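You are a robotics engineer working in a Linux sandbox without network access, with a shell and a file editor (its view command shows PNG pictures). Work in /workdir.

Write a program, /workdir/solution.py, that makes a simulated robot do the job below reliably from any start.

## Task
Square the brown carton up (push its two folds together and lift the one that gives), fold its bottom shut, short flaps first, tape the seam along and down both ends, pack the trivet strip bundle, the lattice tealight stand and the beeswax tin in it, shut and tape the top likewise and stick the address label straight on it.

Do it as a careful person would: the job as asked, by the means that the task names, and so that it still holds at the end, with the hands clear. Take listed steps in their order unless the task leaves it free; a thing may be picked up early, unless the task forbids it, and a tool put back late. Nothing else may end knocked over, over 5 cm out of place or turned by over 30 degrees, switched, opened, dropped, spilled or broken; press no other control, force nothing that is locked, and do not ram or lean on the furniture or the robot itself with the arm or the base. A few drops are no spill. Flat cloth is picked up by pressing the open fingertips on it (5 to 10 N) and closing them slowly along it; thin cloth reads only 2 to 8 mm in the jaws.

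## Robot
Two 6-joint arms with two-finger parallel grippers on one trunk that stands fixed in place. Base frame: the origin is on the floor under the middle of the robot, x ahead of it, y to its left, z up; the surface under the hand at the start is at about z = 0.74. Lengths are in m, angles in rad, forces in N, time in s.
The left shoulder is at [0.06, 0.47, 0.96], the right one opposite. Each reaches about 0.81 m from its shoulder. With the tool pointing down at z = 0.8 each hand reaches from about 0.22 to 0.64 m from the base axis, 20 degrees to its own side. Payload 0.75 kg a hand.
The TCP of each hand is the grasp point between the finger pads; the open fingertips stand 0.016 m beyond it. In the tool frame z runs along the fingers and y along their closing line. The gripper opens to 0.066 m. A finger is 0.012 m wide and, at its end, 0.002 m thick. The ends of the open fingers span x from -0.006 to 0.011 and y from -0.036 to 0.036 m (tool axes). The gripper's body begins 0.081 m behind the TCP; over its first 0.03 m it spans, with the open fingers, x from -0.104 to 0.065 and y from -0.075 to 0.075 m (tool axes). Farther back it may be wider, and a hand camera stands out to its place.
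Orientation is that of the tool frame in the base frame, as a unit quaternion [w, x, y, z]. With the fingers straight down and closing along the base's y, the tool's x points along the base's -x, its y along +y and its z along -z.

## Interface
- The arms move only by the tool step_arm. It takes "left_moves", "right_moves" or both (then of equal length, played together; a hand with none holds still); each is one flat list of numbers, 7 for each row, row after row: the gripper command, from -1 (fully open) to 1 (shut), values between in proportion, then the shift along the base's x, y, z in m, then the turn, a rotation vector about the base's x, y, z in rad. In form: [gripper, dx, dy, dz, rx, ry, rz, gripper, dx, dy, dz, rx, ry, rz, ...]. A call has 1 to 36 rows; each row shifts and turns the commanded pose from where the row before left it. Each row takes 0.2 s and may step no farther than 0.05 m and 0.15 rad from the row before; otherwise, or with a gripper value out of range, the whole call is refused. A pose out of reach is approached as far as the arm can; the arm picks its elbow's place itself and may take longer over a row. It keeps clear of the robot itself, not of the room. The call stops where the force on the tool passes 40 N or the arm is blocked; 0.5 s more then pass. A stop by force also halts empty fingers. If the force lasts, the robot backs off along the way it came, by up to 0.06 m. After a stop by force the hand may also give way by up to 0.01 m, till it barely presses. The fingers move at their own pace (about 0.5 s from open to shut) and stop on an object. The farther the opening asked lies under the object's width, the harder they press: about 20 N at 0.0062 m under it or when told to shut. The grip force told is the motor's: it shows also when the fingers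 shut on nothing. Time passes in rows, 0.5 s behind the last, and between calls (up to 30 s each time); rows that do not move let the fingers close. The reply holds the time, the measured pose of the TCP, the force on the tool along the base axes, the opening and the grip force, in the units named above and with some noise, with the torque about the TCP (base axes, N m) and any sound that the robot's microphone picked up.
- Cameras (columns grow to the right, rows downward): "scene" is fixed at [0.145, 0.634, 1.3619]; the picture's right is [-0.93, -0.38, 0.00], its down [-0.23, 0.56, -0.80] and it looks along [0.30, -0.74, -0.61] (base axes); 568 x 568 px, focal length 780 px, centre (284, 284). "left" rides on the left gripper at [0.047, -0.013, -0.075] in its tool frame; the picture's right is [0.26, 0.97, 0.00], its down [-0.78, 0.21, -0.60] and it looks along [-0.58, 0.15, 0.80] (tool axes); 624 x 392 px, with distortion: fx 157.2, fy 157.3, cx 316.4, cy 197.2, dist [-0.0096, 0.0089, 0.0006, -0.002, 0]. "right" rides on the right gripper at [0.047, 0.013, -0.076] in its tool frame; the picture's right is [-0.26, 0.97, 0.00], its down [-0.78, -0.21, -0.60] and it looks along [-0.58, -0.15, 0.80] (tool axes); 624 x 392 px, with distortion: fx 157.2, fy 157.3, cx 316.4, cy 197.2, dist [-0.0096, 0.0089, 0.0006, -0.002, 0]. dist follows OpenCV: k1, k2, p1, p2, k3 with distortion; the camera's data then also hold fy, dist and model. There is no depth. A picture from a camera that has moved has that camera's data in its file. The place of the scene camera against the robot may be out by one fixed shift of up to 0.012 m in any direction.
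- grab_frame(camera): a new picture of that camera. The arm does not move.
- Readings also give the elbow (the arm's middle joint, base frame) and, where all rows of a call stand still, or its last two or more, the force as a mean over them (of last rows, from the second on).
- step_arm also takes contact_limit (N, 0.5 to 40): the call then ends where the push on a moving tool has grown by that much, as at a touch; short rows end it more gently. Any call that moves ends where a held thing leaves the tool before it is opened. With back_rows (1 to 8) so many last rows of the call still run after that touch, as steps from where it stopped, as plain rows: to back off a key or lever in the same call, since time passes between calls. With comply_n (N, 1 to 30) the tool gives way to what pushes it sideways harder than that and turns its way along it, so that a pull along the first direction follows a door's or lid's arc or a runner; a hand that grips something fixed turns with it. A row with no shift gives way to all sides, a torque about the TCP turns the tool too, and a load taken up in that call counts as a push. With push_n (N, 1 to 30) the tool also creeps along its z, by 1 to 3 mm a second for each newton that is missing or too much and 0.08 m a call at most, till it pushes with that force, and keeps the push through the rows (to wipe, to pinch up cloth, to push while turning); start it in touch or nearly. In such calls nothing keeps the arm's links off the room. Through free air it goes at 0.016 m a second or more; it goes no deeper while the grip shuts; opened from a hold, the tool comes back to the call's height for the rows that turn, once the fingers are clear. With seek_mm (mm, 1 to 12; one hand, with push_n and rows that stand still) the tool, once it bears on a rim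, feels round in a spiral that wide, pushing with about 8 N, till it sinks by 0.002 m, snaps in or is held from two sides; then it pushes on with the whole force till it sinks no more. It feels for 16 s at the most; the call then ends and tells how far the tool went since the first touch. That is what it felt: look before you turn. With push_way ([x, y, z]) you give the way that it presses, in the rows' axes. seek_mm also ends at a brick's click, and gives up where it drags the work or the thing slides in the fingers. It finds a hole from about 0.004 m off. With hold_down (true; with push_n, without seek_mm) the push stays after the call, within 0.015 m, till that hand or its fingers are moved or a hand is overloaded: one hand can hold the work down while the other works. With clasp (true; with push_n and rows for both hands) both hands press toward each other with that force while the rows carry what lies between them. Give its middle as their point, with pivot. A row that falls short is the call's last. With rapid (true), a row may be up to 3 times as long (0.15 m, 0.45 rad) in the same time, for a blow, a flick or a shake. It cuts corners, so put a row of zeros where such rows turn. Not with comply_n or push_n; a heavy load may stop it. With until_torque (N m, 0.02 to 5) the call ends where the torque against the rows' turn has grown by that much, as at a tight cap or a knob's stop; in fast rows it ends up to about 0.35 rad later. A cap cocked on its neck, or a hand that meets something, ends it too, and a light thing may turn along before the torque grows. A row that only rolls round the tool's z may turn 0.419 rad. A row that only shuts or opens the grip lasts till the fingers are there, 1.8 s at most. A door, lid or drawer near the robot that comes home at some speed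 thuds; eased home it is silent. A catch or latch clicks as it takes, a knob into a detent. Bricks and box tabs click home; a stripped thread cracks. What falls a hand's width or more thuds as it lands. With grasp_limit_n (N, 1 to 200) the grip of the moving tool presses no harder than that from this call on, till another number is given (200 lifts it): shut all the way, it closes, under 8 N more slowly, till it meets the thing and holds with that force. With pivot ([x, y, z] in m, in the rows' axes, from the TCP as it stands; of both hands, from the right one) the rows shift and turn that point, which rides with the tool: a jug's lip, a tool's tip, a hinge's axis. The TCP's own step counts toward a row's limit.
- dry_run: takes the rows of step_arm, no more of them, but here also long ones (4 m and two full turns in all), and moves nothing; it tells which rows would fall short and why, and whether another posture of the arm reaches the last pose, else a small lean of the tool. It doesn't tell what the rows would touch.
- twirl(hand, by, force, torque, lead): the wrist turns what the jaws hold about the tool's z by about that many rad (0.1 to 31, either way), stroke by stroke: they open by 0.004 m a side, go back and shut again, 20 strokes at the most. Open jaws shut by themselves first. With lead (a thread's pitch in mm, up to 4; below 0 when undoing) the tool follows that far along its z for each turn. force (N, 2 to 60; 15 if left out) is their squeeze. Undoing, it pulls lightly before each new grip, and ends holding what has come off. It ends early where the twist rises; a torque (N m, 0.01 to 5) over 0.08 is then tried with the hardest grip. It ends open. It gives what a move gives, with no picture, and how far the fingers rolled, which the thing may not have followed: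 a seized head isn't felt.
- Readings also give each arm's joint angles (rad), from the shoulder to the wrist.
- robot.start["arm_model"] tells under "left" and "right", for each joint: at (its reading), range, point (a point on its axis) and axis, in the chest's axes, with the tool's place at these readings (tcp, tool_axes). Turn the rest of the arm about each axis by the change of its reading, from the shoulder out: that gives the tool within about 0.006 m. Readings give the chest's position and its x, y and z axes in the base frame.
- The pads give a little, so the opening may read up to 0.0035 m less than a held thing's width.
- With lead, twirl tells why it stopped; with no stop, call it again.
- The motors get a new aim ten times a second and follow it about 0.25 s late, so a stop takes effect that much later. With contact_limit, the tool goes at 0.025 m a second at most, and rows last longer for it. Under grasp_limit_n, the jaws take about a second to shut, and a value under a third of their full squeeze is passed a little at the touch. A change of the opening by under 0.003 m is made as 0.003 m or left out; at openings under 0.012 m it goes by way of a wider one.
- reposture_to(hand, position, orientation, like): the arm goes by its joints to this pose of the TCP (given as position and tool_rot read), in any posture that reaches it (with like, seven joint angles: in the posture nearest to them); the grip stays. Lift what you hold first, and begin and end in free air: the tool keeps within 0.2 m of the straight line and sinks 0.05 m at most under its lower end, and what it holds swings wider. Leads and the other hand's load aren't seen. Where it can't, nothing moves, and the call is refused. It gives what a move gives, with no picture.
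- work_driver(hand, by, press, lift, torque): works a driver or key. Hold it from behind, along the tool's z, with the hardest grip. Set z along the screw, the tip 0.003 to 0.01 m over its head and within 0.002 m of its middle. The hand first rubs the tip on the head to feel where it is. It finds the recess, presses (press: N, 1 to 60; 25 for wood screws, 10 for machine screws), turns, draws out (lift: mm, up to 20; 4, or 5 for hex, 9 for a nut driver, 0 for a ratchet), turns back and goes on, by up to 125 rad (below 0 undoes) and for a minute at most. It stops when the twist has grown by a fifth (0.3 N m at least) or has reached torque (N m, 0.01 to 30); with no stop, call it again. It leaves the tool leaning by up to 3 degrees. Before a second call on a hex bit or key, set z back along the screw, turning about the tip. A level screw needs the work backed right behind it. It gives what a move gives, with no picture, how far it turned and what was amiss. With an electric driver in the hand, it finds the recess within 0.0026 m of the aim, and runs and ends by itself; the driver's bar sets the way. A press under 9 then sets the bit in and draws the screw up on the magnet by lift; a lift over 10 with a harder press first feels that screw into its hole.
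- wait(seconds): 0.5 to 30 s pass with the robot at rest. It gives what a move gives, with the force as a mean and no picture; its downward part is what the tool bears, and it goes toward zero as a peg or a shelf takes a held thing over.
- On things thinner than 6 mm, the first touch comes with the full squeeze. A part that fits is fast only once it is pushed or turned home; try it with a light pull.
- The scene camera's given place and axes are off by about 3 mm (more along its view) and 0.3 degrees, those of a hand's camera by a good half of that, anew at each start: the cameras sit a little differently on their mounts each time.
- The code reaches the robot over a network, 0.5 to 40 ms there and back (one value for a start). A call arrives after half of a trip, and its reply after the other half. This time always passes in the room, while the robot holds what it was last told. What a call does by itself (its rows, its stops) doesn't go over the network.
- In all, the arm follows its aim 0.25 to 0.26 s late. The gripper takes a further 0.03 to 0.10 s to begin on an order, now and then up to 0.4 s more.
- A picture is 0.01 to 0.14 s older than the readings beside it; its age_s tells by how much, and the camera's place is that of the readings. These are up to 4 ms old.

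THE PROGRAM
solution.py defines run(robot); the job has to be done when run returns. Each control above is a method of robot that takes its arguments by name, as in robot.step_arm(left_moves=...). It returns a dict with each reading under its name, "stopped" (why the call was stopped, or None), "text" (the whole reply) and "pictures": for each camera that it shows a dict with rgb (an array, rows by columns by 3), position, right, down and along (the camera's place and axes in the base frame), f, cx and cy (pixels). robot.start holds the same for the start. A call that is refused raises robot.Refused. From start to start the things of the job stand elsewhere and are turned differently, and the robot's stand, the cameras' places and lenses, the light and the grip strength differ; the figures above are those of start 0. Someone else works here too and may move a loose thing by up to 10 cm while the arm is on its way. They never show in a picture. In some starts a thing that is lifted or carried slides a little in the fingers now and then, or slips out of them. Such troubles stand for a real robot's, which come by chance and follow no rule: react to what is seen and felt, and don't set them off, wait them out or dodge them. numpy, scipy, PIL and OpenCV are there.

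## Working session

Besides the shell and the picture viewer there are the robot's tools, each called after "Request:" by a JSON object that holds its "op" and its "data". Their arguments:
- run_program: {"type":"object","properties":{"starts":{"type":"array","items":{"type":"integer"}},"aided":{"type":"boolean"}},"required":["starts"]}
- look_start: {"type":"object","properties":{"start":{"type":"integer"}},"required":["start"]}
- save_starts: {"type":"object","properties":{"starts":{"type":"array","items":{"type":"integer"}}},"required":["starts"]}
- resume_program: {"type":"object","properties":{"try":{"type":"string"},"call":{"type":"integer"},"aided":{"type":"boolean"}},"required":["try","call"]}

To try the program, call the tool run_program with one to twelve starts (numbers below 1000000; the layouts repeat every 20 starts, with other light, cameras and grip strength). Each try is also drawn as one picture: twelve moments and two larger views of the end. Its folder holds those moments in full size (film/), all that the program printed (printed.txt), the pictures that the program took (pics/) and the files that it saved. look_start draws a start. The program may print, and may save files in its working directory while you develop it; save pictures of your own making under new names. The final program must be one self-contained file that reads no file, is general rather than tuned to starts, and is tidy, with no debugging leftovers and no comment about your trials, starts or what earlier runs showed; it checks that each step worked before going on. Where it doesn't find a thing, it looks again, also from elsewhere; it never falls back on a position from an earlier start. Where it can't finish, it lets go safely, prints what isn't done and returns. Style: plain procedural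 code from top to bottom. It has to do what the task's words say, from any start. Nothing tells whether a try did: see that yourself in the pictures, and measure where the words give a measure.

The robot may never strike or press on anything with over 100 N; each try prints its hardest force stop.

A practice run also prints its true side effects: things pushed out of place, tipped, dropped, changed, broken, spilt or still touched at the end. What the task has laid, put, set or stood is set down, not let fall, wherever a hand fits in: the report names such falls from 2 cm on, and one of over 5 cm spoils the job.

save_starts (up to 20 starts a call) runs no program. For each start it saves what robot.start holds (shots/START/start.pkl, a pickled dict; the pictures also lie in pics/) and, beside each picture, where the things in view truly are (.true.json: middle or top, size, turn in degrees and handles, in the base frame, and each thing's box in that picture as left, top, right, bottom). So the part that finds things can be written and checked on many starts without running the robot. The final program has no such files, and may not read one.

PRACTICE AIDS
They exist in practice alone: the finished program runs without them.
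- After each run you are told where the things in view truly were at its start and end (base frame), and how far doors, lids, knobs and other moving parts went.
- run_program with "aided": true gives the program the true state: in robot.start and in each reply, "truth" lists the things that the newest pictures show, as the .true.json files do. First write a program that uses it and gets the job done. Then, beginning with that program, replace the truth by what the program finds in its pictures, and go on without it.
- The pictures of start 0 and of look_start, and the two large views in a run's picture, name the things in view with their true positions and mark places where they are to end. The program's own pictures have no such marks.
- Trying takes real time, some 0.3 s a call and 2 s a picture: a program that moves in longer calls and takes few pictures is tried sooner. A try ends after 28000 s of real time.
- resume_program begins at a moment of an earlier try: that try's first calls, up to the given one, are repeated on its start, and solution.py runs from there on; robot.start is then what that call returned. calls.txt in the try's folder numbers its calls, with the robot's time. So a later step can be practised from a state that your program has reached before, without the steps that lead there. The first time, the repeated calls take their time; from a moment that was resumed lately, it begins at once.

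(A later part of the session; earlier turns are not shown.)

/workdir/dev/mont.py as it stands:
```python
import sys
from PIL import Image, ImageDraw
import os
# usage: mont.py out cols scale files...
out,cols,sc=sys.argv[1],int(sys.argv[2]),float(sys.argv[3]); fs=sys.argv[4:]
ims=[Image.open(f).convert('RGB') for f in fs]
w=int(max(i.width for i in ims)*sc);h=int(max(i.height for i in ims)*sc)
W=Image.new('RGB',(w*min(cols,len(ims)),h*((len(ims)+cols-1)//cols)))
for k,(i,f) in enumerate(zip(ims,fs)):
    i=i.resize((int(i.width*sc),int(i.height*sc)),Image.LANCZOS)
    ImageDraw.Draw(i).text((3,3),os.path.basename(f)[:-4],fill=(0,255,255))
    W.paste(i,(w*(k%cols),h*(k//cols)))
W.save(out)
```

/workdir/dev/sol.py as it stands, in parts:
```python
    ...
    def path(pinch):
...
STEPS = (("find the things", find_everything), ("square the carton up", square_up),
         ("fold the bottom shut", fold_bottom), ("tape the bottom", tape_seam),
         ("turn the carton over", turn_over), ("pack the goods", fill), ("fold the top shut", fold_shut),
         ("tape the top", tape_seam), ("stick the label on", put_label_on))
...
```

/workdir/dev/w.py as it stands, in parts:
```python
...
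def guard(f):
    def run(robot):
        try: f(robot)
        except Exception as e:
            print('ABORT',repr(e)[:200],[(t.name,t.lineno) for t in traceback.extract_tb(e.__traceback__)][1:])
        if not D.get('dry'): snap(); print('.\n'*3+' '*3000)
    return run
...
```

```bash
cd /workdir && cat > solution.py <<'E'
import sys; sys.path.insert(0,'/workdir/dev')
from w import *
sol.STEPS=sol.STEPS[:2]
run=guard(sol.run)
E
cat dev/src/e_carry.py
```

```text
# ---------------------------------------------------------------- carrying the goods

GOODS = {"trivet": vec(0.14, 0.042, 0.019), "stand": vec(0.052, 0.052, 0.04), "tin": vec(0.05, 0.05, 0.02)}
GRIP_HEIGHT = {"trivet": 0.023, "stand": 0.039, "tin": 0.022}
SYMMETRY = {"trivet": 180, "stand": 90, "tin": 30}
FLOOR = 0.012
LEANS = (0, 10, -10, 20, -20, 30, -30, 40, -40, 50, -50)


def block(middle, size):
    """A box that stands on the point middle."""
    return middle + size[2] / 2 * Z, np.eye(3), size / 2


def body(name, place, yaw):
    """The boxes of a thing. Its place is on the floor under it, the table's height being 0."""
    if name == "label":
        yaw = wrap(yaw, 180)
        parts = [block(0.026 * X, vec(0.116, 0.12, 0.076)), block(NIL, vec(0.116, 0.078, 0.076))]
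    elif name == "gun":
        left = -Y if LIE.get(name) == "fallen gun" else Y
        parts = [block(NIL, vec(0.13, 0.03, 0.044)), block(0.125 * X + 0.024 * left, vec(0.12, 0.11, 0.058)),
                 block(0.21 * X - 0.02 * left, vec(0.08, 0.055, 0.058))]
    elif name == "leaflet":
        parts = [(vec(0.097 + s * 0.046, 0, 0.133), about(Y, -20 * s), vec(0.003, 0.21, 0.141)) for s in (1, -1)]
    elif name == "tin":
        parts = [(0.01 * Z, about(Z, a), GOODS[name] * vec(0.49, 0.13, 0.5)) for a in range(0, 180, 30)]
    else:
        parts = [block(NIL, GOODS[name])]
    return moved(parts, place + TABLE * Z, about(Z, yaw))


def obstacles(*but):
    askew = max(0, *(0.55 * SIDE[hand] * BELIEF["x"][ZERO[hand]][0] for hand in HANDS))
    boxes = moved([DECK], askew * X, np.eye(3))
    boxes += [box for name in THING if name not in but for box in body(name, *THING[name])]
    return as_boxes(boxes + ([] if "carton" in but else list(zip(*carton_boxes(*carton())))))


def outline(boxes):
    boxes = as_boxes(boxes)
    return placed(edge_points(np.maximum(boxes[2], 0.005), 0.01), boxes)


def distances(points, boxes):
    """How near each of the points comes to the boxes."""
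    beyond = np.abs((points - boxes[0][:, None]) @ boxes[1]) - boxes[2][:, None]
    return (np.linalg.norm(np.maximum(beyond, 0), axis=-1) + np.minimum(beyond.max(-1), 0)).min(0)


def clearance(points, boxes):
    return distances(points, boxes).min()


@functools.lru_cache(None)
def hand_points(gap):
    return outline(hand_boxes(gap))


def hand_room(p, R, boxes, points=hand_points(OPEN)):
    points = points @ R.T + p
    near = np.linalg.norm(np.maximum(np.abs(((p - boxes[0])[:, None] @ boxes[1])[:, 0]) - boxes[2], 0), axis=1) < 0.2
    return clearance(points, [column[near] for column in boxes]) if near.any() else 0.1


def grasps(hand, name, place, yaw, lean, boxes):
    """The poses, with their room, in which a hand can hold a good at a place.

    In the carton the hand may also tilt sideways, so that the good lands on one edge first.
    """
    found = []
    tight = place[2] > 0
    tilts = (0, 8, -8, 14, -14) if tight else (0,)
    points = hand_points(GOODS[name][1] + 0.008 if tight else OPEN)
    for way, tilt in itertools.product(yaw + np.arange(0, 360, SYMMETRY[name]), tilts):
        R = about(compass(way), tilt) @ frame(sin(lean) * compass(way) - cos(lean) * Z, compass(way))
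        p = place + (TABLE + GRIP_HEIGHT[name] + GOODS[name][1] / 2 * abs(sin(tilt))) * Z - 0.0025 * R[:, 0]
        if postures(hand, p + 0.07 * Z, R) and postures(hand, p, R):
            found.append((hand_room(p, R, boxes, points) - 0.00005 * abs(tilt), p, R))
    return sorted((g for g in found if g[0] > (0.0045 if tight else 0.003)), key=lambda g: -g[0])


def carry_path(start, end, height, turn):
    """Down to one grasp, up to a height, across while turning about the upright, and down to the other."""
    across = [(level(start[0] + t * (end[0] - start[0])) + height * Z, about(Z, t * turn) @ start[1])
              for t in np.r_[0, shares(max(np.linalg.norm(end[0] - start[0]) / 0.025, abs(turn) / 7))]]
    return [(start[0] + 0.07 * Z, start[1]), start, *across, (across[-1][0], end[1]), end]


def route(hand, name, origin, starts, ends, boxes):
    """The room, path and turn of the best way from one of some grasps to one of some others."""
    pairs = sorted(itertools.product(starts[:4], ends[:4]), key=lambda pair: -min(pair[0][0], pair[1][0]))
    for (room, *start), (other, *end) in pairs:
        short = wrap(heading(end[1][:, 1]) - heading(start[1][:, 1]))
        points = np.vstack([hand_points(OPEN), (outline(body(name, *origin)) - start[0]) @ start[1]])
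        heights = [(start[0][2] + 0.024, 0.012), (0.87, 0.005), (0.965, 0.005)][int(origin[0][2] > 0):]
        for turn, (height, margin) in itertools.product((short, short - 360 * np.sign(short)), heights):
            path = carry_path(start, end, height, turn)
            if abs(turn) < 230 and all(hand_room(*aim, boxes, points) > margin for aim in path[-3:1:-1]):
                if best_posture(hand, path)[0] > 0.02:
                    return min(room, other, 0.016), path, turn
    return 0, None, 0


def plan_carry(name, targets):
    """The best way found of taking a good to one of the targets, which come in order of merit."""
    boxes = obstacles(name)
    picks = {(hand, lean): grasps(hand, name, *THING[name], lean, boxes) for hand in HANDS for lean in LEANS}
    best = (0, None)
    for rank, target in enumerate(itertools.islice(targets, 60) if any(picks.values()) else []):
        for (hand, lean), starts in picks.items():
            worth = 1 - abs(lean) / 160 - rank / 80
            if starts and worth * min(starts[0][0], 0.016) > best[0]:
                ends = grasps(hand, name, *target, lean, boxes)
                room, path, turn = route(hand, name, THING[name], starts, ends, boxes)
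                if worth * room > best[0]:
                    best = worth * room, (hand, path, (target[0], THING[name][1] + turn))
    return best[1]


def overhead(hand, p, R):
    """The highest pose over a given one that is worth going to and within reach."""
    usable = [q for q in postures(hand, p, R) if leeway(hand, [(p, R)], q) > -0.06]
    for up in np.arange(0.98 - p[2], 0, -0.02):
        if usable and all(leeway(hand, [(p + (up + 0.02) * Z, R)], q) > -0.1 for q in usable):
            return p + up * Z, R
    return p, R


def refind(name, pictures, kind=None, within=0.018):
    """Tells whether the pictures show a thing in its place, and notes that place more exactly."""
    place, yaw = THING[name]
    sure, *seen = locate(kind or LIE.get(name, name), pictures, (place, within + 0.002, within + 0.002))
    if sure > 1 and np.linalg.norm(seen[0] - place) < within:
        THING[name] = seen[0], yaw + wrap(seen[1] - yaw, SYMMETRY.get(name, 180)) * (name != "tin")
        return True
    return False


def in_carton(place):
    p, R, _, _ = carton()
    return R[2, 2] > 0.8 and (np.abs(level(place - p) @ R)[:2] < (END, FLANK)).all()


def search_views(near):
    """Postures from which to look for a thing, those nearest to a place first."""
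    views = [(hand, q) for hand in HANDS for q in SURVEY[hand]]
    for hand, side in itertools.product(HANDS, (X, -X)):
        merit, q = best_posture(hand, [((level(carton()[0]) if in_carton(near) else near) + Z, frame(-Z, side))])
        if merit > 0.05:
            views.append((hand, tuple(q)))
    views = [view for view in views if hand_room(*forward(*view), obstacles()) > 0.025]
    return sorted(views, key=lambda view: np.linalg.norm(level(forward(*view)[0]) - near))


def locate_good(name, pictures, area):
    """How sure the best match of a displaced good is, its place and heading, and the way it lies."""
    def best(*where):
        return max(((*locate(lie, pictures, *where), lie) for lie in LOOKS if name in lie.split()),
                   key=lambda seen: seen[0])

    seen = best(area, obstacles(name, "carton"))
    return best((seen[1] + FLOOR * Z, 0.03, 0.03)) if in_carton(seen[1]) else seen


def search_for(name):
    """Looks from ever more sides for a thing that has been moved or has fallen, the last time from close by."""
    pictures, near, enough = {}, level(THING[name][0]), 1
    areas = [(near, 0.16, 0.16)] * 2 + [TABLE_TOP] * 3
    if name == "gun":
        areas, enough = [(vec(0.42, SITE["gun"][0][1] + 0.22, 0), 0.32, 0.42)] * 4, 6
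    for area in areas:
        for hand, q in [view for view in search_views(near) if view not in pictures][:3]:
            stand_back(OTHER[hand])
            travel({hand: vec(*q)}, {hand: OPEN})
            pictures[hand, q] = take(hand)
            go_home(hand)
        seen = list(pictures.values())
        sure, place, yaw, lie = locate_gun(seen, area) if name == "gun" else locate_good(name, seen, area)
        if sure > 1 and np.linalg.norm(level(place) - near) < 0.08 and len(seen) >= enough:
            THING[name], LIE[name] = (place, yaw), lie
            for other in GOODS:
                refind(other, seen)
            return
        if sure > 0.7:
            near = level(place)
    raise RuntimeError(f"the {name} is lost")


def jaw_gap(name, grasp):
    """The opening that leaves as much room round a good as beside the fingers, and that room."""
    width, boxes = GOODS[name][1], obstacles(name)
    return max((min((gap - width) / 2, hand_room(*grasp, boxes, hand_points(gap))), gap)
               for gap in np.arange(OPEN, width + 0.007, -0.004))[::-1]


def carry(name, find_targets):
    """Takes a good to one of the targets; tells whether any of them was within reach."""
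    confirmed = False
    for _ in range(6):
        plan = plan_carry(name, find_targets())
        if not plan:
            return False
        hand, path, target = plan
        place, yaw = THING[name]
        stand_back(OTHER[hand])
        reach({hand: [(*overhead(hand, *path[0]), OPEN)] + path})
        go({hand: (*path[0], jaw_gap(name, path[1])[0] if place[2] else OPEN)})
        seen = refind(name, [take(hand)]) or confirmed
        turn = about(Z, THING[name][1] - yaw)
        start = THING[name][0] + turn @ (path[1][0] - place), turn @ path[1][1]
        path = carry_path(start, path[-1], path[2][0][2], target[1] - THING[name][1])
        fits = leeway(hand, path, ARM[hand]["q"]) > 0 and jaw_gap(name, start)[1] > 0.002
        arrived = seen and fits and pick_and_put(hand, name, path, target)
        go({hand: overhead(hand, ARM[hand]["p"], ARM[hand]["R"])}, step=0.02)
        go_home(hand)
        if arrived:
            return True
        if fits or not seen:
            search_for(name)
            confirmed = not seen and np.linalg.norm(THING[name][0] - place) < 0.008
    raise RuntimeError(f"the {name} could not be carried")


def follow_carton(hand, end):
    """Looks at the carton past the load; gives the pose that lies in it as end did."""
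    p, R, _, _ = carton()
    doubt(0.002, 1)
    fit_carton([take(hand)])
    turn = about(Z, heading(carton()[1][:, 0]) - heading(R[:, 0]))
    return level(carton()[0]) + turn @ (end[0] - level(p)), turn @ end[1]


def pick_and_put(hand, name, path, target):
    """Grips gently, carries, sets down and lets go; tells whether the good came all the way."""
    def holding():
        return np.abs(opening(hand) - GOODS[name]).min() < 0.006

    height, (end, R), arrived = path[2][0][2], path[-1], False
    go({hand: (*path[0], jaw_gap(name, path[1])[0])})
    settle(hand, within=0.002)
    back = inverse(hand, *path[2], ARM[hand]["q"])
    try:
        go({hand: path[1]}, step=0.015, free=False)
        go({hand: (None, None, 0)}, still=3, grasp_limit_n=12)
        if holding():
            ARM[hand]["load"] = moved(moved(body(name, *THING[name]), -path[1][0], np.eye(3)), NIL, path[1][1].T)
            go({hand: path[2]}, step=0.02)
            play({hand: path[3:-1]})
            if target[0][2]:
                end, R = follow_carton(hand, path[-1])
                go({hand: (level(end) + height * Z, R)})
                go({hand: (end + 0.07 * Z,)}, step=0.02)
            settle(hand, within=0.002)
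            go({hand: (end + 0.008 * Z,)}, step=0.015, free=False)
            if lag(hand)[2] < 0.006:
                settle(hand, within=0.002)
            arrived = holding()
            go({hand: (end - 0.002 * Z,)}, step=0.004, free=False)
    except RuntimeError:
        arrived = False
        if holding():
            go({hand: (level(ARM[hand]["p"]) + height * Z,)})
            swing({hand: [back]})
            go({hand: path[1]}, step=0.015, free=False)
    if ARM[hand]["load"]:
        THING[name] = (target[0] + level(end - path[-1][0]), target[1]) if arrived else (level(pose(hand)[0]), 0)
    ARM[hand]["load"] = []
    go({hand: (None, None, min(opening(hand) + 0.011, OPEN) if arrived else OPEN)}, still=1, grasp_limit_n=200)
    return arrived


def table_places(name, wish, busy=None):
    """Free places for a good among the other things, the nearest to the wished one first."""
    others = obstacles(name)
    leftmost = THING["label"][0][1] + 0.1
    shape = outline(body(name, NIL, 0))
    places = [vec(x, y, 0) for x in np.arange(0.26, 0.61, 0.02) for y in np.arange(leftmost - 0.03, -0.3, -0.02)]
    for place in sorted(places, key=lambda place: np.linalg.norm(place - wish)):
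        for yaw in {"trivet": (0, 45, 90, 135), "stand": (0, 45), "tin": (0,)}[name]:
            points = shape @ about(Z, yaw).T + place
            on_table = points[:, 0].min() > 0.225 and points[:, 1].max() < leftmost
            if on_table and clearance(points, others) > 0.012 and (busy is None or clearance(points, busy) > 0.007):
                yield place, yaw


def bring(name, find_targets):
    """Takes a good to one of the targets, if need be by way of places nearer to both arms."""
    def nearer():
        now = np.linalg.norm(THING[name][0] - middle)
        return itertools.takewhile(lambda place: np.linalg.norm(place[0] - middle) < now - 0.04,
                                   table_places(name, middle))

    middle = SITE["spot"] + vec(-0.04, 0.19, 0)
    while not carry(name, find_targets):
        if not carry(name, nearer):
            return False
    return True


def make_room(busy):
    """Moves aside those goods that are in the way, or that the standing carton would hem in."""
    def in_reach(name, place):
        shell = block(SITE["spot"] + TABLE * Z, vec(0.27, 2 * END, 0.17))
        boxes = as_boxes([*zip(*obstacles("carton", *GOODS)), shell])
        return any(room > 0.008 and best_posture("left", [(p, R), (p + 0.11 * Z, R)])[0] > 0.1
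                   for lean in LEANS[:7] for room, p, R in grasps("left", name, *place, lean, boxes))

    def better_places(name):
        return lambda: (place for place in table_places(name, THING[name][0], busy) if in_reach(name, place))

    def in_the_way():
        return [name for name in GOODS if clearance(outline(body(name, *THING[name])), busy) < 0.005]

    hemmed_in = [name for name in GOODS if name not in in_the_way() and not in_reach(name, THING[name])]
    for _ in range(3 * len(GOODS)):
        if any(bring(name, better_places(name)) for name in in_the_way()):
            continue
        if hemmed_in:
            bring(hemmed_in[-1], better_places(hemmed_in.pop()))
        elif not any(bring(name, lambda: table_places(name, THING[name][0], busy)) for name in in_the_way()):
            break
    if in_the_way():
        raise RuntimeError(f"there is no room to put the {in_the_way()[0]} aside")
```

Request:
{"op": "run_program", "data": {"starts": [64], "aided": true}}

```text
start 64: the program ran to its end; ended at 298 s after 155 calls; force stops 0; side effects: none; picture: runs/110_start64/film.png
truly, at the start (base frame, m): brown carton middle [0.401, -0.321, 0.742], turned -113.0 degrees; trivet strip bundle middle [0.422, -0.046, 0.749], turned -63.0 degrees; brown carton inside top [0.36, -0.303, 0.813], turned -113.0 degrees; lattice tealight stand middle [0.557, -0.211, 0.76], turned -149.0 degrees; beeswax tin middle [0.335, 0.112, 0.75], turned 38.0 degrees; address label middle [0.606, 0.041, 0.815], turned -67.0 degrees; brown carton back bottom flap middle [0.267, -0.416, 0.751], turned to 0.0 degrees (shut 90.0, open 0.0); brown carton front bottom flap middle [0.322, -0.287, 0.742], turned to 0.0 degrees (shut 90.0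, open 0.0); brown carton left bottom flap middle [0.339, -0.256, 0.748], turned to 0.0 degrees (shut 90.0, open 0.0); brown carton back wall middle [0.347, -0.449, 0.751], turned to 178.0 degrees (shut 90.0, open 0.0); brown carton left wall middle [0.415, -0.288, 0.748], turned to 2.0 degrees (shut 90.0, open 0.0); brown carton back top flap middle [0.426, -0.483, 0.751], turned to 0.0 degrees (shut 90.0, open 0.0); brown carton front top flap middle [0.481, -0.354, 0.742], turned to 0.0 degrees (shut 90.0, open 0.0); brown carton left top flap middle [0.491, -0.32, 0.748], turned to 0.0 degrees (shut 90.0, open 0.0); red tape gun middle [0.43, -0.685, 0.769], turned 15.0 degrees; label feeder middle [0.63, 0.051, 0.777], turned -67.0 degrees
truly, at the end (base frame, m): brown carton middle [0.242, -0.166, 0.861], turned -91.0 degrees; trivet strip bundle middle [0.48, 0.011, 0.749], turned -45.0 degrees; lattice tealight stand middle [0.506, 0.095, 0.76], turned -48.0 degrees; beeswax tin middle [0.335, 0.112, 0.75], turned 38.0 degrees; address label middle [0.606, 0.041, 0.815], turned -67.0 degrees; brown carton back bottom flap middle [0.386, -0.169, 0.948], turned to 0.0 degrees (shut 90.0, open 0.0); brown carton front bottom flap middle [0.243, -0.166, 0.948], turned to 0.2 degrees (shut 90.0, open 0.0); brown carton left bottom flap middle [0.316, -0.061, 0.944], turned to 0.3 degrees (shut 90.0, open 0.0); brown carton back wall middle [0.386, -0.169, 0.861], turned to 90.2 degrees (shut 90.0, open 0.0); brown carton left wall middle [0.316, -0.061, 0.861], turned to 89.8 degrees (shut 90.0, open 0.0); brown carton back top flap middle [0.386, -0.169, 0.775], turned to 0.2 degrees (shut 90.0, open 0.0); brown carton front top flap middle [0.243, -0.166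, 0.775], turned to 0.5 degrees (shut 90.0, open 0.0)
truly, parts that move: brown carton back bottom flap turns from 90 (shut) to 0 (open) degrees: 0 at the start, 0 to 0 on the way, 0 at the end; brown carton front bottom flap turns from 90 (shut) to 0 (open) degrees: 0 at the start, 0 to 0.2 on the way, 0.2 at the end; brown carton left bottom flap turns from 90 (shut) to 0 (open) degrees: 0 at the start, 0 to 0.4 on the way, 0.3 at the end; brown carton back wall turns from 90 (shut) to 0 (open) degrees: 178 at the start, 45 to 178 on the way, 90.2 at the end; brown carton left wall turns from 90 (shut) to 0 (open) degrees: 2 at the start, 2 to 135 on the way, 89.8 at the end; brown carton back top flap turns from 90 (shut) to 0 (open) degrees: 0 at the start, 0 to 0.4 on the way, 0.2 at the end; brown carton front top flap turns from 90 (shut) to 0 (open) degrees: 0 at the start, 0 to 0.5 on the way, 0.5 at the end; brown carton left top flap turns from 90 (shut) to 0 (open) degrees: 0 at the start, 0 to 0 on the way, 0 at the end
```

```bash
cd /workdir && cat runs/110_start64/printed.txt | cut -c1-220 | head -50; python3 dev/mont.py /tmp/m.png 3 0.7 runs/109_start64/pics/{090_right,097_right,101_left,102_right,116_left,117_right}.png; ls runs/109_start64/film
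```

```text
align [-2. -2.  0.] 0.7 worst 0.0036
MARK find_everything call 28 t 56.5
   put left trivet from [ 0.423 -0.046  0.764] to [0.482 0.012 0.764] ok
MARK carry:trivet -> True call 47 t 104.3
   put right stand from [ 0.555 -0.205  0.777] to [0.499 0.093 0.777] ok
MARK carry:stand -> True call 64 t 140.3
MARK make_room call 64 t 140.3
drag n=67 (0.373 -0.383 0.745) yaw -112 c 2 f 0 0 -0 0 0 0 0 -0 | err -3 -0 -1 a 0.5 c 0
drag n=73 (0.334 -0.210 0.746) yaw -120 c 2 f 0 0 -0 -0 -0 0 0 -0 | err -3 -1 -1 a 0.3 c 0
drag n=76 (0.333 -0.209 0.745) yaw -120 c 2 f 0 0 -0 -0 -0 0 1 -0 | err -4 -0 -1 a 0.7 c 0
drag n=82 (0.331 -0.196 0.746) yaw -121 c 2 f 0 0 -0 -0 -0 0 1 -0 | err -4 -0 -1 a 0.7 c 0
drag n=85 (0.334 -0.196 0.746) yaw -122 c 2 f 0 0 -1 -1 -0 0 1 -1 | err -1 -1 -1 a 0.9 c 0
drag n=92 (0.329 -0.180 0.746) yaw -93 c 2 f 0 0 -0 -0 -0 0 0 -1 | err 2 -0 -0 a 0.2 c 0
MARK drag call 92 t 194.8
open_folds n=95 (0.332 -0.179 0.745) yaw -93 c 2 f 0 0 0 -0 -0 0 0 -0 | err 5 0 -2 a 0.5 c 0
   height [('left', np.float64(0.1), np.float64(0.7407), 7.1), ('right', np.float64(4.2), np.float64(0.738), 1.1)]
   height [('left', np.float64(0.2), np.float64(0.7407), 5.0), ('right', np.float64(5.4), np.float64(0.738), -0.4)]
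   fold 10 [('left', np.float64(0.2), np.float64(-2.0)), ('right', np.float64(5.4), np.float64(1.8))]
   fold 14 [('left', np.float64(0.1), np.float64(-2.0)), ('right', np.float64(18.2), np.float64(1.2))]
   arc 12 [('left', array([ 1., -1., -0.])), ('right', array([-2., -2., -1.]))]
   arc 20 [('left', array([ 1.,  0., -0.])), ('right', array([-2., -5., -2.]))]
   arc 35 [('left', array([ 2.,  2., -0.])), ('right', array([ 1., -5., -1.]))]
   arc 50 [('left', array([ 2.,  2., -0.])), ('right', array([ 2., -3., -0.]))]
   arc 65 [('left', array([ 2.,  2., -0.])), ('right', array([ 4., -4.,  2.]))]
   arc 80 [('left', array([ 2.,  2., -0.])), ('right', array([ 4., -1.,  4.]))]
open_folds n=126 (0.331 -0.106 0.813) yaw -92 c 88 f 0 1 -0 1 -0 -2 0 -1 | err 3 -0 -0 a 0.8 c 0
MARK open_folds call 126 t 245.8
roll_over n=134 (0.330 -0.104 0.815) yaw -93 c 88 f 0 1 -0 1 -0 -2 1 -1 | err 3 1 1 a 1.1 c 0
   felt {'left': np.float64(0.0011076836768682454), 'right': np.float64(0.0015156050986026102)}
   held [('left', array([ 2.,  3., -3.])), ('right', array([-2.,  3., -1.]))]
roll_over n=147 (0.316 -0.167 0.862) yaw -90 c 89 f 0 1 -0 1 -0 -3 0 -2 | err 2 -1 0 a 1.0 c -1
MARK roll_over call 147 t 285.4
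.
.
.
                                                                                                                                                                                                                            
00_0s.png
01_19s.png
02_37s.png
03_54s.png
04_89s.png
05_108s.png
06_134s.png
07_161s.png
08_199s.png
09_251s.png
10_303s.png
11_344s.png
```

View /tmp/m.png

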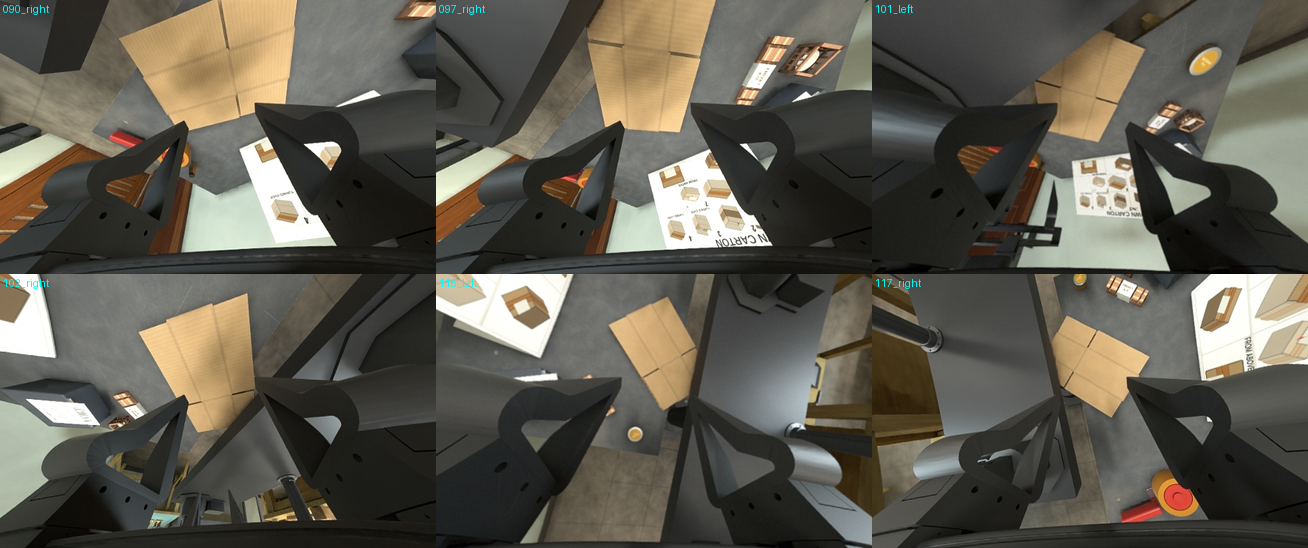

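```bash
cd /workdir && grep -n "DECK =" -A3 dev/src/*.py; grep -n "def hand_boxes" -A14 dev/src/c_vision.py; grep -n "def carton()" -A12 dev/src/c_vision.py; grep -n "def lying" -A5 dev/src/*.py; grep -n "^LENGTH\|^HINGE\|^END\|^FLAP\|^LID" dev/src/*.py; cat dev/src/a_geometry.py | sed -n 45,90p; cat dev/dsum; ls dev
```

```text
dev/src/c_vision.py:101:DECK = vec(0, 0, 0.815), np.eye(3), vec(0.175, 0.6, 0.02)
dev/src/c_vision.py-102-FINGER = ((0.004, 0.012, 0.010, 0.0035), (-0.021, 0.013, 0.017, 0.007), (-0.046, 0.012, 0.023, 0.0095),
dev/src/c_vision.py-103-          (-0.07, 0.012, 0.025, 0.012))
dev/src/c_vision.py-104-BODY = [(vec(0, 0, -0.098), vec(0.022, 0.075, 0.017)), (vec(0.045, 0, -0.1), vec(0.02, 0.035, 0.022)),
108:def hand_boxes(gap):
109-    """The fingers and the body of a gripper, in its tool's axes."""
110-    fingers = [(vec(0.002, s * (gap / 2 + thickness - 0.001), z), vec(width, thickness, length))
111-               for s in (1, -1) for z, length, width, thickness in FINGER]
112-    return [(middle, np.eye(3), half) for middle, half in fingers + BODY]
113-
114-
115-def moved(boxes, p, R):
116-    return [(p + R @ middle, R @ axes, half) for middle, axes, half in boxes]
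117-
118-
119-def robot_boxes(picture):
120-    """The parts of the robot that may hide something in a picture."""
121-    boxes = [DECK]
122-    for hand in HANDS:
dev/src/d_find.py:147:def lying(yaw):
dev/src/d_find.py-148-    """The axes of the carton when it lies on its front wall."""
dev/src/d_find.py-149-    return np.column_stack([compass(yaw), -Z, compass(yaw + 90)])
dev/src/d_find.py-150-
dev/src/d_find.py-151-
dev/src/d_find.py-152-def calibrate(pictures):
dev/src/c_vision.py:251:LENGTH, WIDTH, CARD, FLAP = 0.21, 0.14, 0.0035, 0.07
dev/src/c_vision.py:252:HINGE = (0.0505, 0.047) * 2
dev/src/c_vision.py:253:END, FLANK, LID = LENGTH / 2 + CARD, WIDTH / 2 + CARD, HINGE[0] + CARD / 2


def heading(v):
    return np.degrees(np.arctan2(v[1], v[0]))


def compass(angle):
    return vec(cos(angle), sin(angle), 0)


def rotation(vector):
    return cv2.Rodrigues(np.asarray(vector, float))[0]


def about(axis, angle):
    return rotation(np.radians(angle) * axis)


def turn_between(a, b):
    """The rotation vector, in rad, that takes the axes a to the axes b."""
    return Rotation.from_matrix(b @ a.T).as_rotvec()


def frame(z, x):
    """Axes with the given z whose x lies as near to the given x as it can."""
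    z = unit(z)
    y = unit(np.cross(z, x))
    return np.column_stack([np.cross(y, z), y, z])


def blend(a, b, t):
    """The pose that lies the share t of the way from pose a to pose b."""
    return a[0] + t * (b[0] - a[0]), rotation(t * turn_between(a[1], b[1])) @ a[1]


def shares(n):
    return np.linspace(0, 1, max(int(np.ceil(n)), 1) + 1)[1:]


#!/bin/bash
export OMP_NUM_THREADS=1 OPENBLAS_NUM_THREADS=1; cd /workdir
A=""; B=""; k=0; for n in ${@:-$(seq 0 19)}; do if [ $((k%2)) = 0 ]; then A="$A $n"; else B="$B $n"; fi; k=$((k+1)); done
(python3 dev/dall.py $A > /tmp/a1.txt &  python3 dev/dall.py $B > /tmp/a2.txt; wait); cat /tmp/a1.txt /tmp/a2.txt | sort -n | python3 -c "
import sys,re
for l in sys.stdin:
    P=l.split('|'); o=P[0].strip()
    for p in P[1:]:
        m=re.match(r'(\w+) room (\S+?)([lr]) lim (\S+) r (\S+) hh (\S+) body (\S+)(.*)',p)
        if m[1] in('room','fill'): o+=' '+m[1]+'['+' '.join(re.findall(r'[lr]:[a-z]{3}',p))+']'
        if 'FAIL' in p or float(m[2])<(-4 if m[1] in('top','tape2') else -1 if m[1]=='open' else 2) or float(m[4])<-0.01 or float(m[6])<10: o+='\n     '+re.sub(r'[lr]:[a-z]{3}\S+ \S+ lean\d+','',p.strip())[:230]
    print(o)
"
__pycache__
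box.py
build
cal.py
cal2.py
cal3.py
cal4.py
cal5.py
crop.py
d1.py
dall.py
ddeck.py
dmap.py
dry
dry.py
dsum
ed.py
f
fallen.py
final
final.py
fr2.py
fric.py
g
greg.py
kin.py
layouts.pkl
lib0.py
lib1.py
lib2.py
lk.py
looks.py
looks2.py
maps.py
mont.py
ov.py
p
plot.py
pnp.py
pp
reg.py
s
sh.py
sol.py
src
sreg.py
st.py
stack.py
sv.py
top.py
truth.py
vis.py
w.py
```

```bash
cd /workdir && grep -n "^def look(" -A45 dev/src/c_vision.py dev/src/d_find.py | cut -d- -f3- | head -90; grep -n "^def look_from_above" -A30 dev/src/*.py | cut -d- -f3-
```

```text
dev/src/d_find.py:215:def look(*cameras, unless=None, far=0.121, **doubts):
    """Brings the belief about the carton up to date and gives the pictures.

    unless is the place, axes and corner angle that the carton has if the last step failed.
    """
    pictures = [take(camera) for camera in cameras or HANDS]
    other = {**BELIEF, "x": BELIEF["x"].copy(), "P": BELIEF["P"].copy()}
    doubt(**doubts)
    share = fit_carton(pictures, far)
    if share < 0.68 and unless:
        first = dict(BELIEF)
        BELIEF.update(other)
        expect(*unless[:3])
        doubt(0.01, 4)
        if fit_carton(pictures) > share:
            raise RuntimeError("the carton has stayed as it was")
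        BELIEF.update(first)
    if not share:
        raise RuntimeError("the carton is not to be seen where it should be")
    return pictures


def look_from_above():
    """Finds the carton and its flaps again after a mishap."""
    views = {hand: (SITE["spot"] + vec(0, 0.2 * SIDE[hand], 1.06), frame(-Z - 0.8 * SIDE[hand] * Y, Z), OPEN)
             for hand in HANDS}
    reach({hand: [view] for hand, view in views.items()})
    unsure = [flap for flap in upper_flaps() if carton()[3][flap] < 88]
    look(far=0.35, slide=0.01, yaw=5, corner=3 * (carton()[2] > 10), flaps=dict.fromkeys(unsure, 6))


dev/src/d_find.py:237:def look_from_above():
    """Finds the carton and its flaps again after a mishap."""
    views = {hand: (SITE["spot"] + vec(0, 0.2 * SIDE[hand], 1.06), frame(-Z - 0.8 * SIDE[hand] * Y, Z), OPEN)
             for hand in HANDS}
    reach({hand: [view] for hand, view in views.items()})
    unsure = [flap for flap in upper_flaps() if carton()[3][flap] < 88]
    look(far=0.35, slide=0.01, yaw=5, corner=3 * (carton()[2] > 10), flaps=dict.fromkeys(unsure, 6))
```

```bash
cd /workdir && sed -n 1,214p dev/src/d_find.py
```

```text
# ---------------------------------------------------------------- finding things

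SURVEY = {
    "left": ((-0.5, 0.3, 0.9, -0.1, 1.9, 1.5), (-0.6, 0.0, 1.9, -0.9, 0.7, 0.6),
             (-1.1, 0.7, 0.8, 0.0, 1.5, 0.6), (-1.2, 0.2, 1.8, 0.7, 0.4, -1.0),
             (-1.0, 0.2, 1.8, -0.7, 0.6, -1.7)),
    "right": ((-0.3, -0.1, 1.6, -0.2, 1.8, -2.1), (-0.9, 0.2, 2.0, 0.7, 1.7, 0.3),
              (0.0, -0.3, 2.4, 1.0, 0.9, -1.0), (0.6, 0.2, 1.0, -0.3, 1.8, -1.7),
              (0.6, 0.2, 1.4, -0.2, 1.7, -0.4), (0.9, 0.3, 1.4, -0.1, 1.3, 1.0))}


def survey(turn):
    """Pictures of the whole table from many sides, first by one hand and then by the other."""
    pictures = []
    travel({hand: vec(*HOME[hand], 0, 1.5, 0) for hand in HANDS}, dict.fromkeys(HANDS, OPEN))
    for hand in HANDS:
        for q in SURVEY[hand]:
            swing({hand: [vec(*q) + vec(0, 0, 0, turn, 0, 0)] * 2})
            pictures.append(take(hand))
        pictures.append(take("scene"))
        go_home(hand)
    return pictures


def patch(middle, half_x, half_y, cell):
    """A level grid of points."""
    x, y = (cell * np.arange(-int(half / cell), int(half / cell) + 1) for half in (half_x, half_y))
    return level(middle) + np.stack(np.meshgrid(x, y, [0], indexing="ij"), -1)[:, :, 0]


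def mosaic(pictures, colour, points, by_vote=False):
    """How much of a colour the pictures show at the points: by the steeper views, or by a vote of all."""
    total, weight = np.zeros((2, *points.shape[:-1]))
    walls = carton_boxes(*carton())
    for picture in pictures:
        eye, axes = camera_pose(picture)
        rays = (points - eye) @ axes
        steep = (eye[2] - points[..., 2]) / np.linalg.norm(rays, axis=-1)
        pixels = project(picture, rays)
        seen = lookup(picture["clear"], pixels) * (rays[..., 2] > 0.03)
        seen = seen * (steep > 0.2 if by_vote else (steep > 0.35) * steep ** 2)
        if upper_flaps():
            seen[seen > 0] *= ~hidden(rays[seen > 0], seen_from(walls, eye, axes))
        total += seen * lookup(picture[colour], pixels)
        weight += seen
    return total / (weight + (0.5 if by_vote else 1e-6))


def oblong(length, width, x0=0, y0=0):
    return lambda x, y: np.maximum(np.abs(x - x0) - length / 2, np.abs(y - y0) - width / 2)


def disc(radius, x0=0, y0=0):
    return lambda x, y: np.hypot(x - x0, y - y0) - radius


def pair(shape):
    return lambda x, y: shape(np.abs(x), y)


def without(shape, cut):
    return lambda x, y: np.maximum(shape(x, y), -cut(x, y))


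# A look has the merit from which a match is sure, its extent, the headings to try and a list
# of (colour, height, outline); an outline gives the distance to its edge.
LOOKS = {
    "carton": (0, 0.24, range(-180, 0, 3), [("card", 0.005, oblong(LENGTH + WIDTH, 2 * (HINGE[0] + FLAP)))]),
    "trivet": (0.5, 0.09, range(-90, 90, 6), [("wood", 0.019, pair(oblong(0.046, 0.042, 0.047))),
                                              ("white", 0.019, oblong(0.048, 0.042))]),
    "fallen trivet": (0.55, 0.09, range(-90, 90, 6), [("wood", 0.038, pair(oblong(0.046, 0.022, 0.047))),
                                                     ("white", 0.038, oblong(0.048, 0.022))]),
    "stand": (0.24, 0.05, range(0, 90, 10), [("white", 0.022, disc(0.018))] + [
        ("wood", height, without(oblong(0.052, 0.052), oblong(0.04, 0.04))) for height in (0.004, 0.038)]),
    "fallen stand": (0.45, 0.05, range(-90, 90, 10), [("wood", height, oblong(0.054, 0.046))
                                                      for height in (0.01, 0.046)]),
    "tin": (0.4, 0.035, [0], [("yellow", 0.02, disc(0.02))]),
    "fallen tin": (0.55, 0.04, [0], [("white", 0.02, disc(0.025))]),
    "label": (0.55, 0.085, range(-90, 90, 5), [("white", 0.075, oblong(0.114, 0.076))]),
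    "leaflet": (0.3, 0.24, range(-30, 30, 3), [("white", 0.005, oblong(0.03, 0.42, 0.015))]),
    "gun": (0.45, 0.2, range(-180, 180, 4), [("red", 0.04, oblong(0.12, 0.022)),
                                             ("red", 0.054, disc(0.035, 0.13, 0.024))]),
    "roll": (0.4, 0.07, [0], [("card", 0.095, oblong(0.08, 0.048, 0, 0.0025))]),
    "handle": (0.5, 0.08, range(-90, 90, 4), [("red", 0.033, oblong(0.12, 0.022))])}
TABLE_TOP = vec(0.44, -0.22, 0), 0.34, 0.68


def best_match(kind, pictures, area, cell, yaws, taken=None):
    """How well, where and at which heading a look best fits within an area, outside the taken boxes."""
    _, extent, _, layers = LOOKS[kind]
    grid = patch(area[0], area[1] + extent, area[2] + extent, cell) + (TABLE + area[0][2]) * Z
    inside_area = (np.abs(grid - area[0])[..., :2] <= area[1:]).all(-1)
    if taken:
        inside_area[inside_area] = distances(grid[inside_area] + 0.01 * Z, taken) > 0.01
    views = [mosaic(pictures, colour, grid + height * Z) for colour, height, _ in layers]
    found = []
    for yaw in yaws:
        x, y, _ = np.moveaxis(patch(NIL, extent, extent, cell) @ about(Z, yaw), -1, 0)
        merit = 0
        for view, (_, _, shape) in zip(views, layers):
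            inside = ramp(shape(x, y), cell / 2, -cell / 2)
            border = (shape(x, y) < 0.006 + 0.1 * extent) - inside
            kernel = inside / inside.sum() - (0.5 if kind == "carton" else 1) * border / border.sum()
            merit = merit + inside_area * cv2.filter2D(view, -1, kernel) / len(views)
        found.append((merit.max(), yaw, np.unravel_index(merit.argmax(), merit.shape)))
    merit, yaw, cell = max(found)
    return merit, grid[cell] - TABLE * Z, yaw


def locate(kind, pictures, area=TABLE_TOP, taken=None):
    """How sure it is that the pictures show a look (1 will do), and its place and heading."""
    sure, _, yaws, _ = LOOKS[kind]
    _, place, yaw = best_match(kind, pictures, area, 0.004, yaws, taken)
    finer = yaw + np.arange(-6, 7) if len(yaws) > 1 else yaws
    merit, place, yaw = best_match(kind, pictures, (place, 0.006, 0.006), 0.001, finer, taken)
    return merit / sure, place * (1, 1, area[0][2] > 0), yaw


# Points in the gun's red handle and in its brown roll for each way that it can lie: on either side,
# placed by its handle, or standing on its roll, by which it is then placed, with the handle at some tilt.
HANDLE = np.linspace(-0.05 * X, 0.05 * X, 5)
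ON_ROLL = (-21, -3, 14, 31, 49)
GUN_LIES = {lie: (HANDLE + 0.03 * Z,
                  [vec(0.13, 0.026 * side, 0.03) + 0.04 * compass(a * side) for a in range(30, 151, 30)])
            for lie, side in (("gun", 1), ("fallen gun", -1))}
GUN_LIES.update({tilt: ((HANDLE + vec(-0.13, 0, 0.026)) @ about(Y, -tilt) + 0.053 * Z,
                        [0.04 * about(Y, a) @ X + 0.053 * Z for a in range(0, 360, 60)]) for tilt in ON_ROLL})


def locate_gun(pictures, area, cell=0.006):
    """How sure the best match of a displaced gun is, its place and heading, and the way it lies."""
    @functools.lru_cache(None)
    def layer(colour, height):
        return mosaic(pictures, colour, grid + (TABLE + height) * Z, by_vote=True)

    def share(colour, points, yaw):
        return np.mean([np.roll(layer(colour, round(z, 2)), (round(-x / cell), round(-y / cell)), (0, 1))
                        for x, y, z in points @ about(Z, yaw).T], axis=0)

    grid, found = patch(*area, cell), []
    for (lie, (handle, roll)), yaw in itertools.product(GUN_LIES.items(), range(-180, 180, 6)):
        merit = share("red", handle, yaw) * share("card", roll, yaw)
        found.append((merit.max() / 0.35, grid.reshape(-1, 3)[merit.argmax()], yaw, lie))
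    return max(found, key=lambda seen: seen[0])


def lying(yaw):
    """The axes of the carton when it lies on its front wall."""
    return np.column_stack([compass(yaw), -Z, compass(yaw + 90)])


def calibrate(pictures):
    """Finds the flat carton, either way round, and fits the arms and cameras to it."""
    _, place, yaw = best_match("carton", pictures, (vec(0.35, -0.22, 0), 0.2, 0.3), 0.006, LOOKS["carton"][2])
    prior = np.diag(RIG_SPREAD ** -2)
    for hand in HANDS:
        J = jacobian(hand, vec(*HOME[hand], 0, 1.5, 0))
        prior[ZERO[hand], ZERO[hand]] += J.T @ J / 0.012 ** 2
    outcomes = []
    for turn in (0, 180):
        BELIEF.update(x=np.zeros(45))
        expect(place + (TABLE + CARD + WIDTH * sin(2) / 2) * Z, lying(yaw + turn), 2)
        for _ in range(2):
            BELIEF["P"] = np.pad(np.linalg.inv(prior), (0, 15))
            doubt(0.015, 3, rise=0.0002, tilt=0.05)
            scores = [observe(picture)["score"] for picture in pictures]
        outcomes.append((sum(scores), np.count_nonzero(scores), dict(BELIEF)))
    _, fitted, belief = max(outcomes, key=lambda outcome: outcome[0])
    BELIEF.update(belief)
    return fitted >= 7


THING = {}
LIE = {}


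def find_everything():
    """Calibrates and notes where each thing is; looks round again if something is missing."""
    pictures, wanted = [], (*GOODS, "label", "leaflet", "gun")
    for turn in (0, 0.15):
        pictures += survey(turn)
        if calibrate(pictures):
            found = {name: locate(name, pictures) for name in wanted}
            THING.update({name: seen[1:] for name, seen in found.items() if seen[0] > 1})
            if len(THING) == len(wanted):
                SITE["gun"] = THING["gun"]
                return
    raise RuntimeError(f"found only {list(THING)}")


def fit_carton(pictures, far=0.121):
    """Fits the carton to pictures, searching round if it is not in its place; tells how well it fits."""
    before = dict(BELIEF)
    share = explain(pictures)[0]
    if share < 0.68:
        near = dict(BELIEF)
        BELIEF.update(before, P=before["P"].copy())
        doubt(0.01, 4)
        widened = BELIEF["P"]
        if explain(pictures, [(NIL, 0), *brown_places(pictures, far)])[0] > max(share + 0.06, 0.55):
            before["P"] = widened
        elif share > 0.42:
            BELIEF.update(near)
        else:
            BELIEF.update(before)
            return 0
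    for flap in upper_flaps():
        uncovered = flap % 2 == 0 or carton()[3][upper_flaps()[:2]].min() < 30
        if uncovered and before["P"].diagonal()[FLAPS][flap] > 9:
            BELIEF["x"][FLAPS][flap] = flap_angle(flap, pictures)
    BELIEF.update(x=np.r_[before["x"][:CARTON.start], BELIEF["x"][CARTON]], P=before["P"])
    return explain(pictures)[0]
```

```bash
cd /workdir && sed -n 250,405p dev/src/c_vision.py
```

```text
LENGTH, WIDTH, CARD, FLAP = 0.21, 0.14, 0.0035, 0.07
HINGE = (0.0505, 0.047) * 2
END, FLANK, LID = LENGTH / 2 + CARD, WIDTH / 2 + CARD, HINGE[0] + CARD / 2
PANELS = 0.5 * np.array([(LENGTH, 2 * HINGE[0], CARD), (WIDTH, 2 * HINGE[1], CARD)] * 2
                        + [(LENGTH - 2 * CARD, FLAP, CARD), (WIDTH - 2 * CARD, FLAP, CARD)] * 4)
CARTON_EDGES = edge_points(PANELS, 0.008)

# One belief holds the joints' zero errors, the cameras' mounts and the carton's state.
ZERO = {"left": slice(0, 6), "right": slice(6, 12)}
MOUNT = {"left": slice(12, 18), "right": slice(18, 24), "scene": slice(24, 30)}
PLACE, TURN, CORNER, FLAPS, CARTON = slice(30, 33), slice(33, 36), 36, slice(37, 45), slice(30, 45)
RIG_SPREAD = vec(*[0.035, 0.01, 0.012, 0.07, 0.035, 0.06] * 2, *([0.0018] * 3 + [0.003] * 3) * 2,
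                 *[0.012] * 3, *[0.006] * 3)
BELIEF = {}


def folds(corner):
    """The four folds between the walls, in the carton's axes."""
    short, long = WIDTH * compass(-corner), LENGTH * X
    return np.array([-long - short, long - short, long + short, short - long]) / 2


def carton(x=None):
    """The carton's middle, axes, corner angle and flap angles."""
    x = BELIEF["x"] if x is None else x
    return x[PLACE].copy(), rotation(x[TURN]) @ BELIEF["axes"], x[CORNER], x[FLAPS].copy()


def carton_boxes(p, R, corner, flaps):
    middles, axes = np.zeros((12, 3)), np.zeros((12, 3, 3))
    ends = folds(corner)
    for wall in range(4):
        a, b = ends[wall], ends[(wall + 1) % 4]
        along = unit(b - a)
        out = vec(-along[1], along[0], 0)
        middles[wall], axes[wall] = (a + b + CARD * out) / 2, (along, Z, out)
        for flap, up in ((wall, Z), (wall + 4, -Z)):
            c, s = cos(flaps[flap]), sin(flaps[flap])
            middles[flap + 4] = middles[wall] + HINGE[wall] * up + FLAP / 2 * (c * up - s * out)
            axes[flap + 4] = along, c * up - s * out, c * out + s * up
    return middles @ R.T + p, R @ axes.transpose(0, 2, 1), PANELS


def expect(p=None, R=None, corner=None, flaps=None):
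    """Sets what the carton should be like after a step; flaps maps numbers to angles."""
    x = BELIEF["x"]
    now = carton()
    BELIEF["axes"], x[TURN] = now[1] if R is None else R, 0
    x[PLACE], x[CORNER] = now[0] if p is None else p, now[2] if corner is None else corner
    for flap, angle in (flaps or {}).items():
        x[FLAPS][flap] = angle


def doubt(slide=0.004, yaw=1.5, corner=0.0, flaps=None, rise=0.0005, tilt=0.2):
    """Widens the belief by how far the carton may have got from what is expected."""
    angles = [(flaps or {}).get(flap, 0.2) for flap in range(8)]
    if carton()[3][4] > 80:
        corner, angles[4:] = 0, [0.1] * 4
    spread = vec(slide, slide, rise, *np.radians([tilt, tilt, yaw]), corner, *angles)
    BELIEF["P"][CARTON, CARTON] += np.diag(spread ** 2)


def observe(picture):
    """Improves the belief by the carton's edges in a picture, if they fit; gives the fit."""
    def relative(x):
        eye, axes = camera_pose(picture, x)
        p, R, corner, flaps = carton(x)
        return (p - eye) @ axes, axes.T @ R, np.r_[corner, flaps]

    def change(x):
        p, R, shape = relative(x)
        return np.r_[p - start[0], turn_between(start[1], R), shape - start[2]]

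    def model(y):
        shape = start[2] + y[6:]
        return carton_boxes(start[0] + y[:3], rotation(y[3:6]) @ start[1], shape[0], shape[1:])

    x, P = BELIEF["x"], BELIEF["P"]
    start = relative(x)
    H = np.array([change(x + 1e-4 * e) / 1e-4 for e in np.eye(len(x))]).T
    C = H @ P @ H.T + np.diag(vec(*[0.0007] * 3, *[0.003] * 3, 0.1, *[0.4] * 8) ** 2)
    fit = max((fit_edges(picture, picture["card"], CARTON_EDGES, model, C) for _ in range(2)),
              key=lambda f: f["score"])
    if fit["share"] < 0.5 or fit["score"] < 12:
        return {**fit, "score": 0}
    gain = P @ H.T @ np.linalg.inv(C)
    left = np.linalg.inv(np.linalg.inv(C) + fit["information"])
    BELIEF.update(x=x + gain @ fit["y"], P=P - gain @ (C - left) @ gain.T)
    return fit


def explain(pictures, guesses=((NIL, 0),)):
    """Tries shifts and turns of the carton, each with the pictures in both orders, and keeps the best.

    Gives the share of the carton's outline that the pictures then show, and a score.
    """
    start, outcomes = dict(BELIEF), []
    for (offset, turn), order in itertools.product(guesses, (pictures, pictures[::-1])[:len(pictures)]):
        BELIEF.update(start, x=start["x"].copy())
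        expect(carton()[0] + offset, about(Z, turn) @ carton()[1])
        fits = [observe(picture) for picture in order]
        share = np.average([fit["share"] for fit in fits], weights=[fit["outline"] for fit in fits])
        score = sum(fit["score"] for fit in fits)
        outcomes.append((share * (score > 0), score, dict(BELIEF)))
    share, score, belief = max(outcomes, key=lambda outcome: outcome[0] ** 2 * outcome[1])
    BELIEF.update(belief)
    return share, score


def brown_places(pictures, far):
    """The shifts and turns of the carton by which most of it falls on brown pixels."""
    p = carton()[0]
    points = placed(CARTON_EDGES, carton_boxes(*carton()))[::4] - p
    offsets, turns = patch(NIL, 0.121, far, 0.01).reshape(-1, 3), range(-48, 49, 8)
    merits = np.zeros((len(turns), len(offsets)))
    for picture in pictures:
        eye, axes = camera_pose(picture)
        worth = picture["clear"] * (3 * cv2.dilate(picture["card"], np.ones((5, 5))) - 2)
        for k, turn in enumerate(turns):
            rays = (p + offsets[:, None] + points @ about(Z, turn).T - eye) @ axes
            merits[k] += (lookup(worth, project(picture, rays)) * in_frame(picture, rays)).mean(1)
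    guesses = []
    for _ in range(4):
        k, best = np.unravel_index(merits.argmax(), merits.shape)
        guesses.append((offsets[best], turns[k]))
        merits[max(k - 1, 0):k + 2, np.linalg.norm(offsets - offsets[best], axis=1) < 0.025] = -np.inf
    return guesses


def upper_flaps():
    """The numbers of the flaps on top, the long ones first; none while the carton lies."""
    up = carton()[1][2, 2]
    return [flap + 4 * (up < 0) for flap in (0, 2, 1, 3) if abs(up) > 0.8]


def flap_angle(flap, pictures):
    """The angle at which the edges of a flap fit the pictures best."""
    p, R, corner, flaps = carton()
    box, place, direction = edge_points(PANELS[flap + 4][None], 0.005)
    edges = [column[place[:, 1] > 0.01 - FLAP / 2] for column in (box + flap + 4, place, direction)]
    angles = np.r_[flaps[flap], -60:111:2]
    merits = 6.0 * np.exp(-((angles - flaps[flap]) / 15) ** 2)
    for picture in pictures:
        eye = camera_pose(picture)
        robot = seen_from(robot_boxes(picture), *eye)
        for k, angle in enumerate(angles):
            flaps[flap] = angle
            boxes = seen_from(carton_boxes(p, R, corner, flaps), *eye)
            chosen, points, across, weights = in_sight(picture, edges, boxes, robot)
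            if len(chosen):
                profiles = edge_profiles(picture, picture["card"], boxes, points, across, 4)[0]
                merits[k] += ((profiles * np.exp(-np.arange(-4, 5) ** 2 / 5)).max(1) - 0.07) @ weights
    return angles[merits.argmax()]
```

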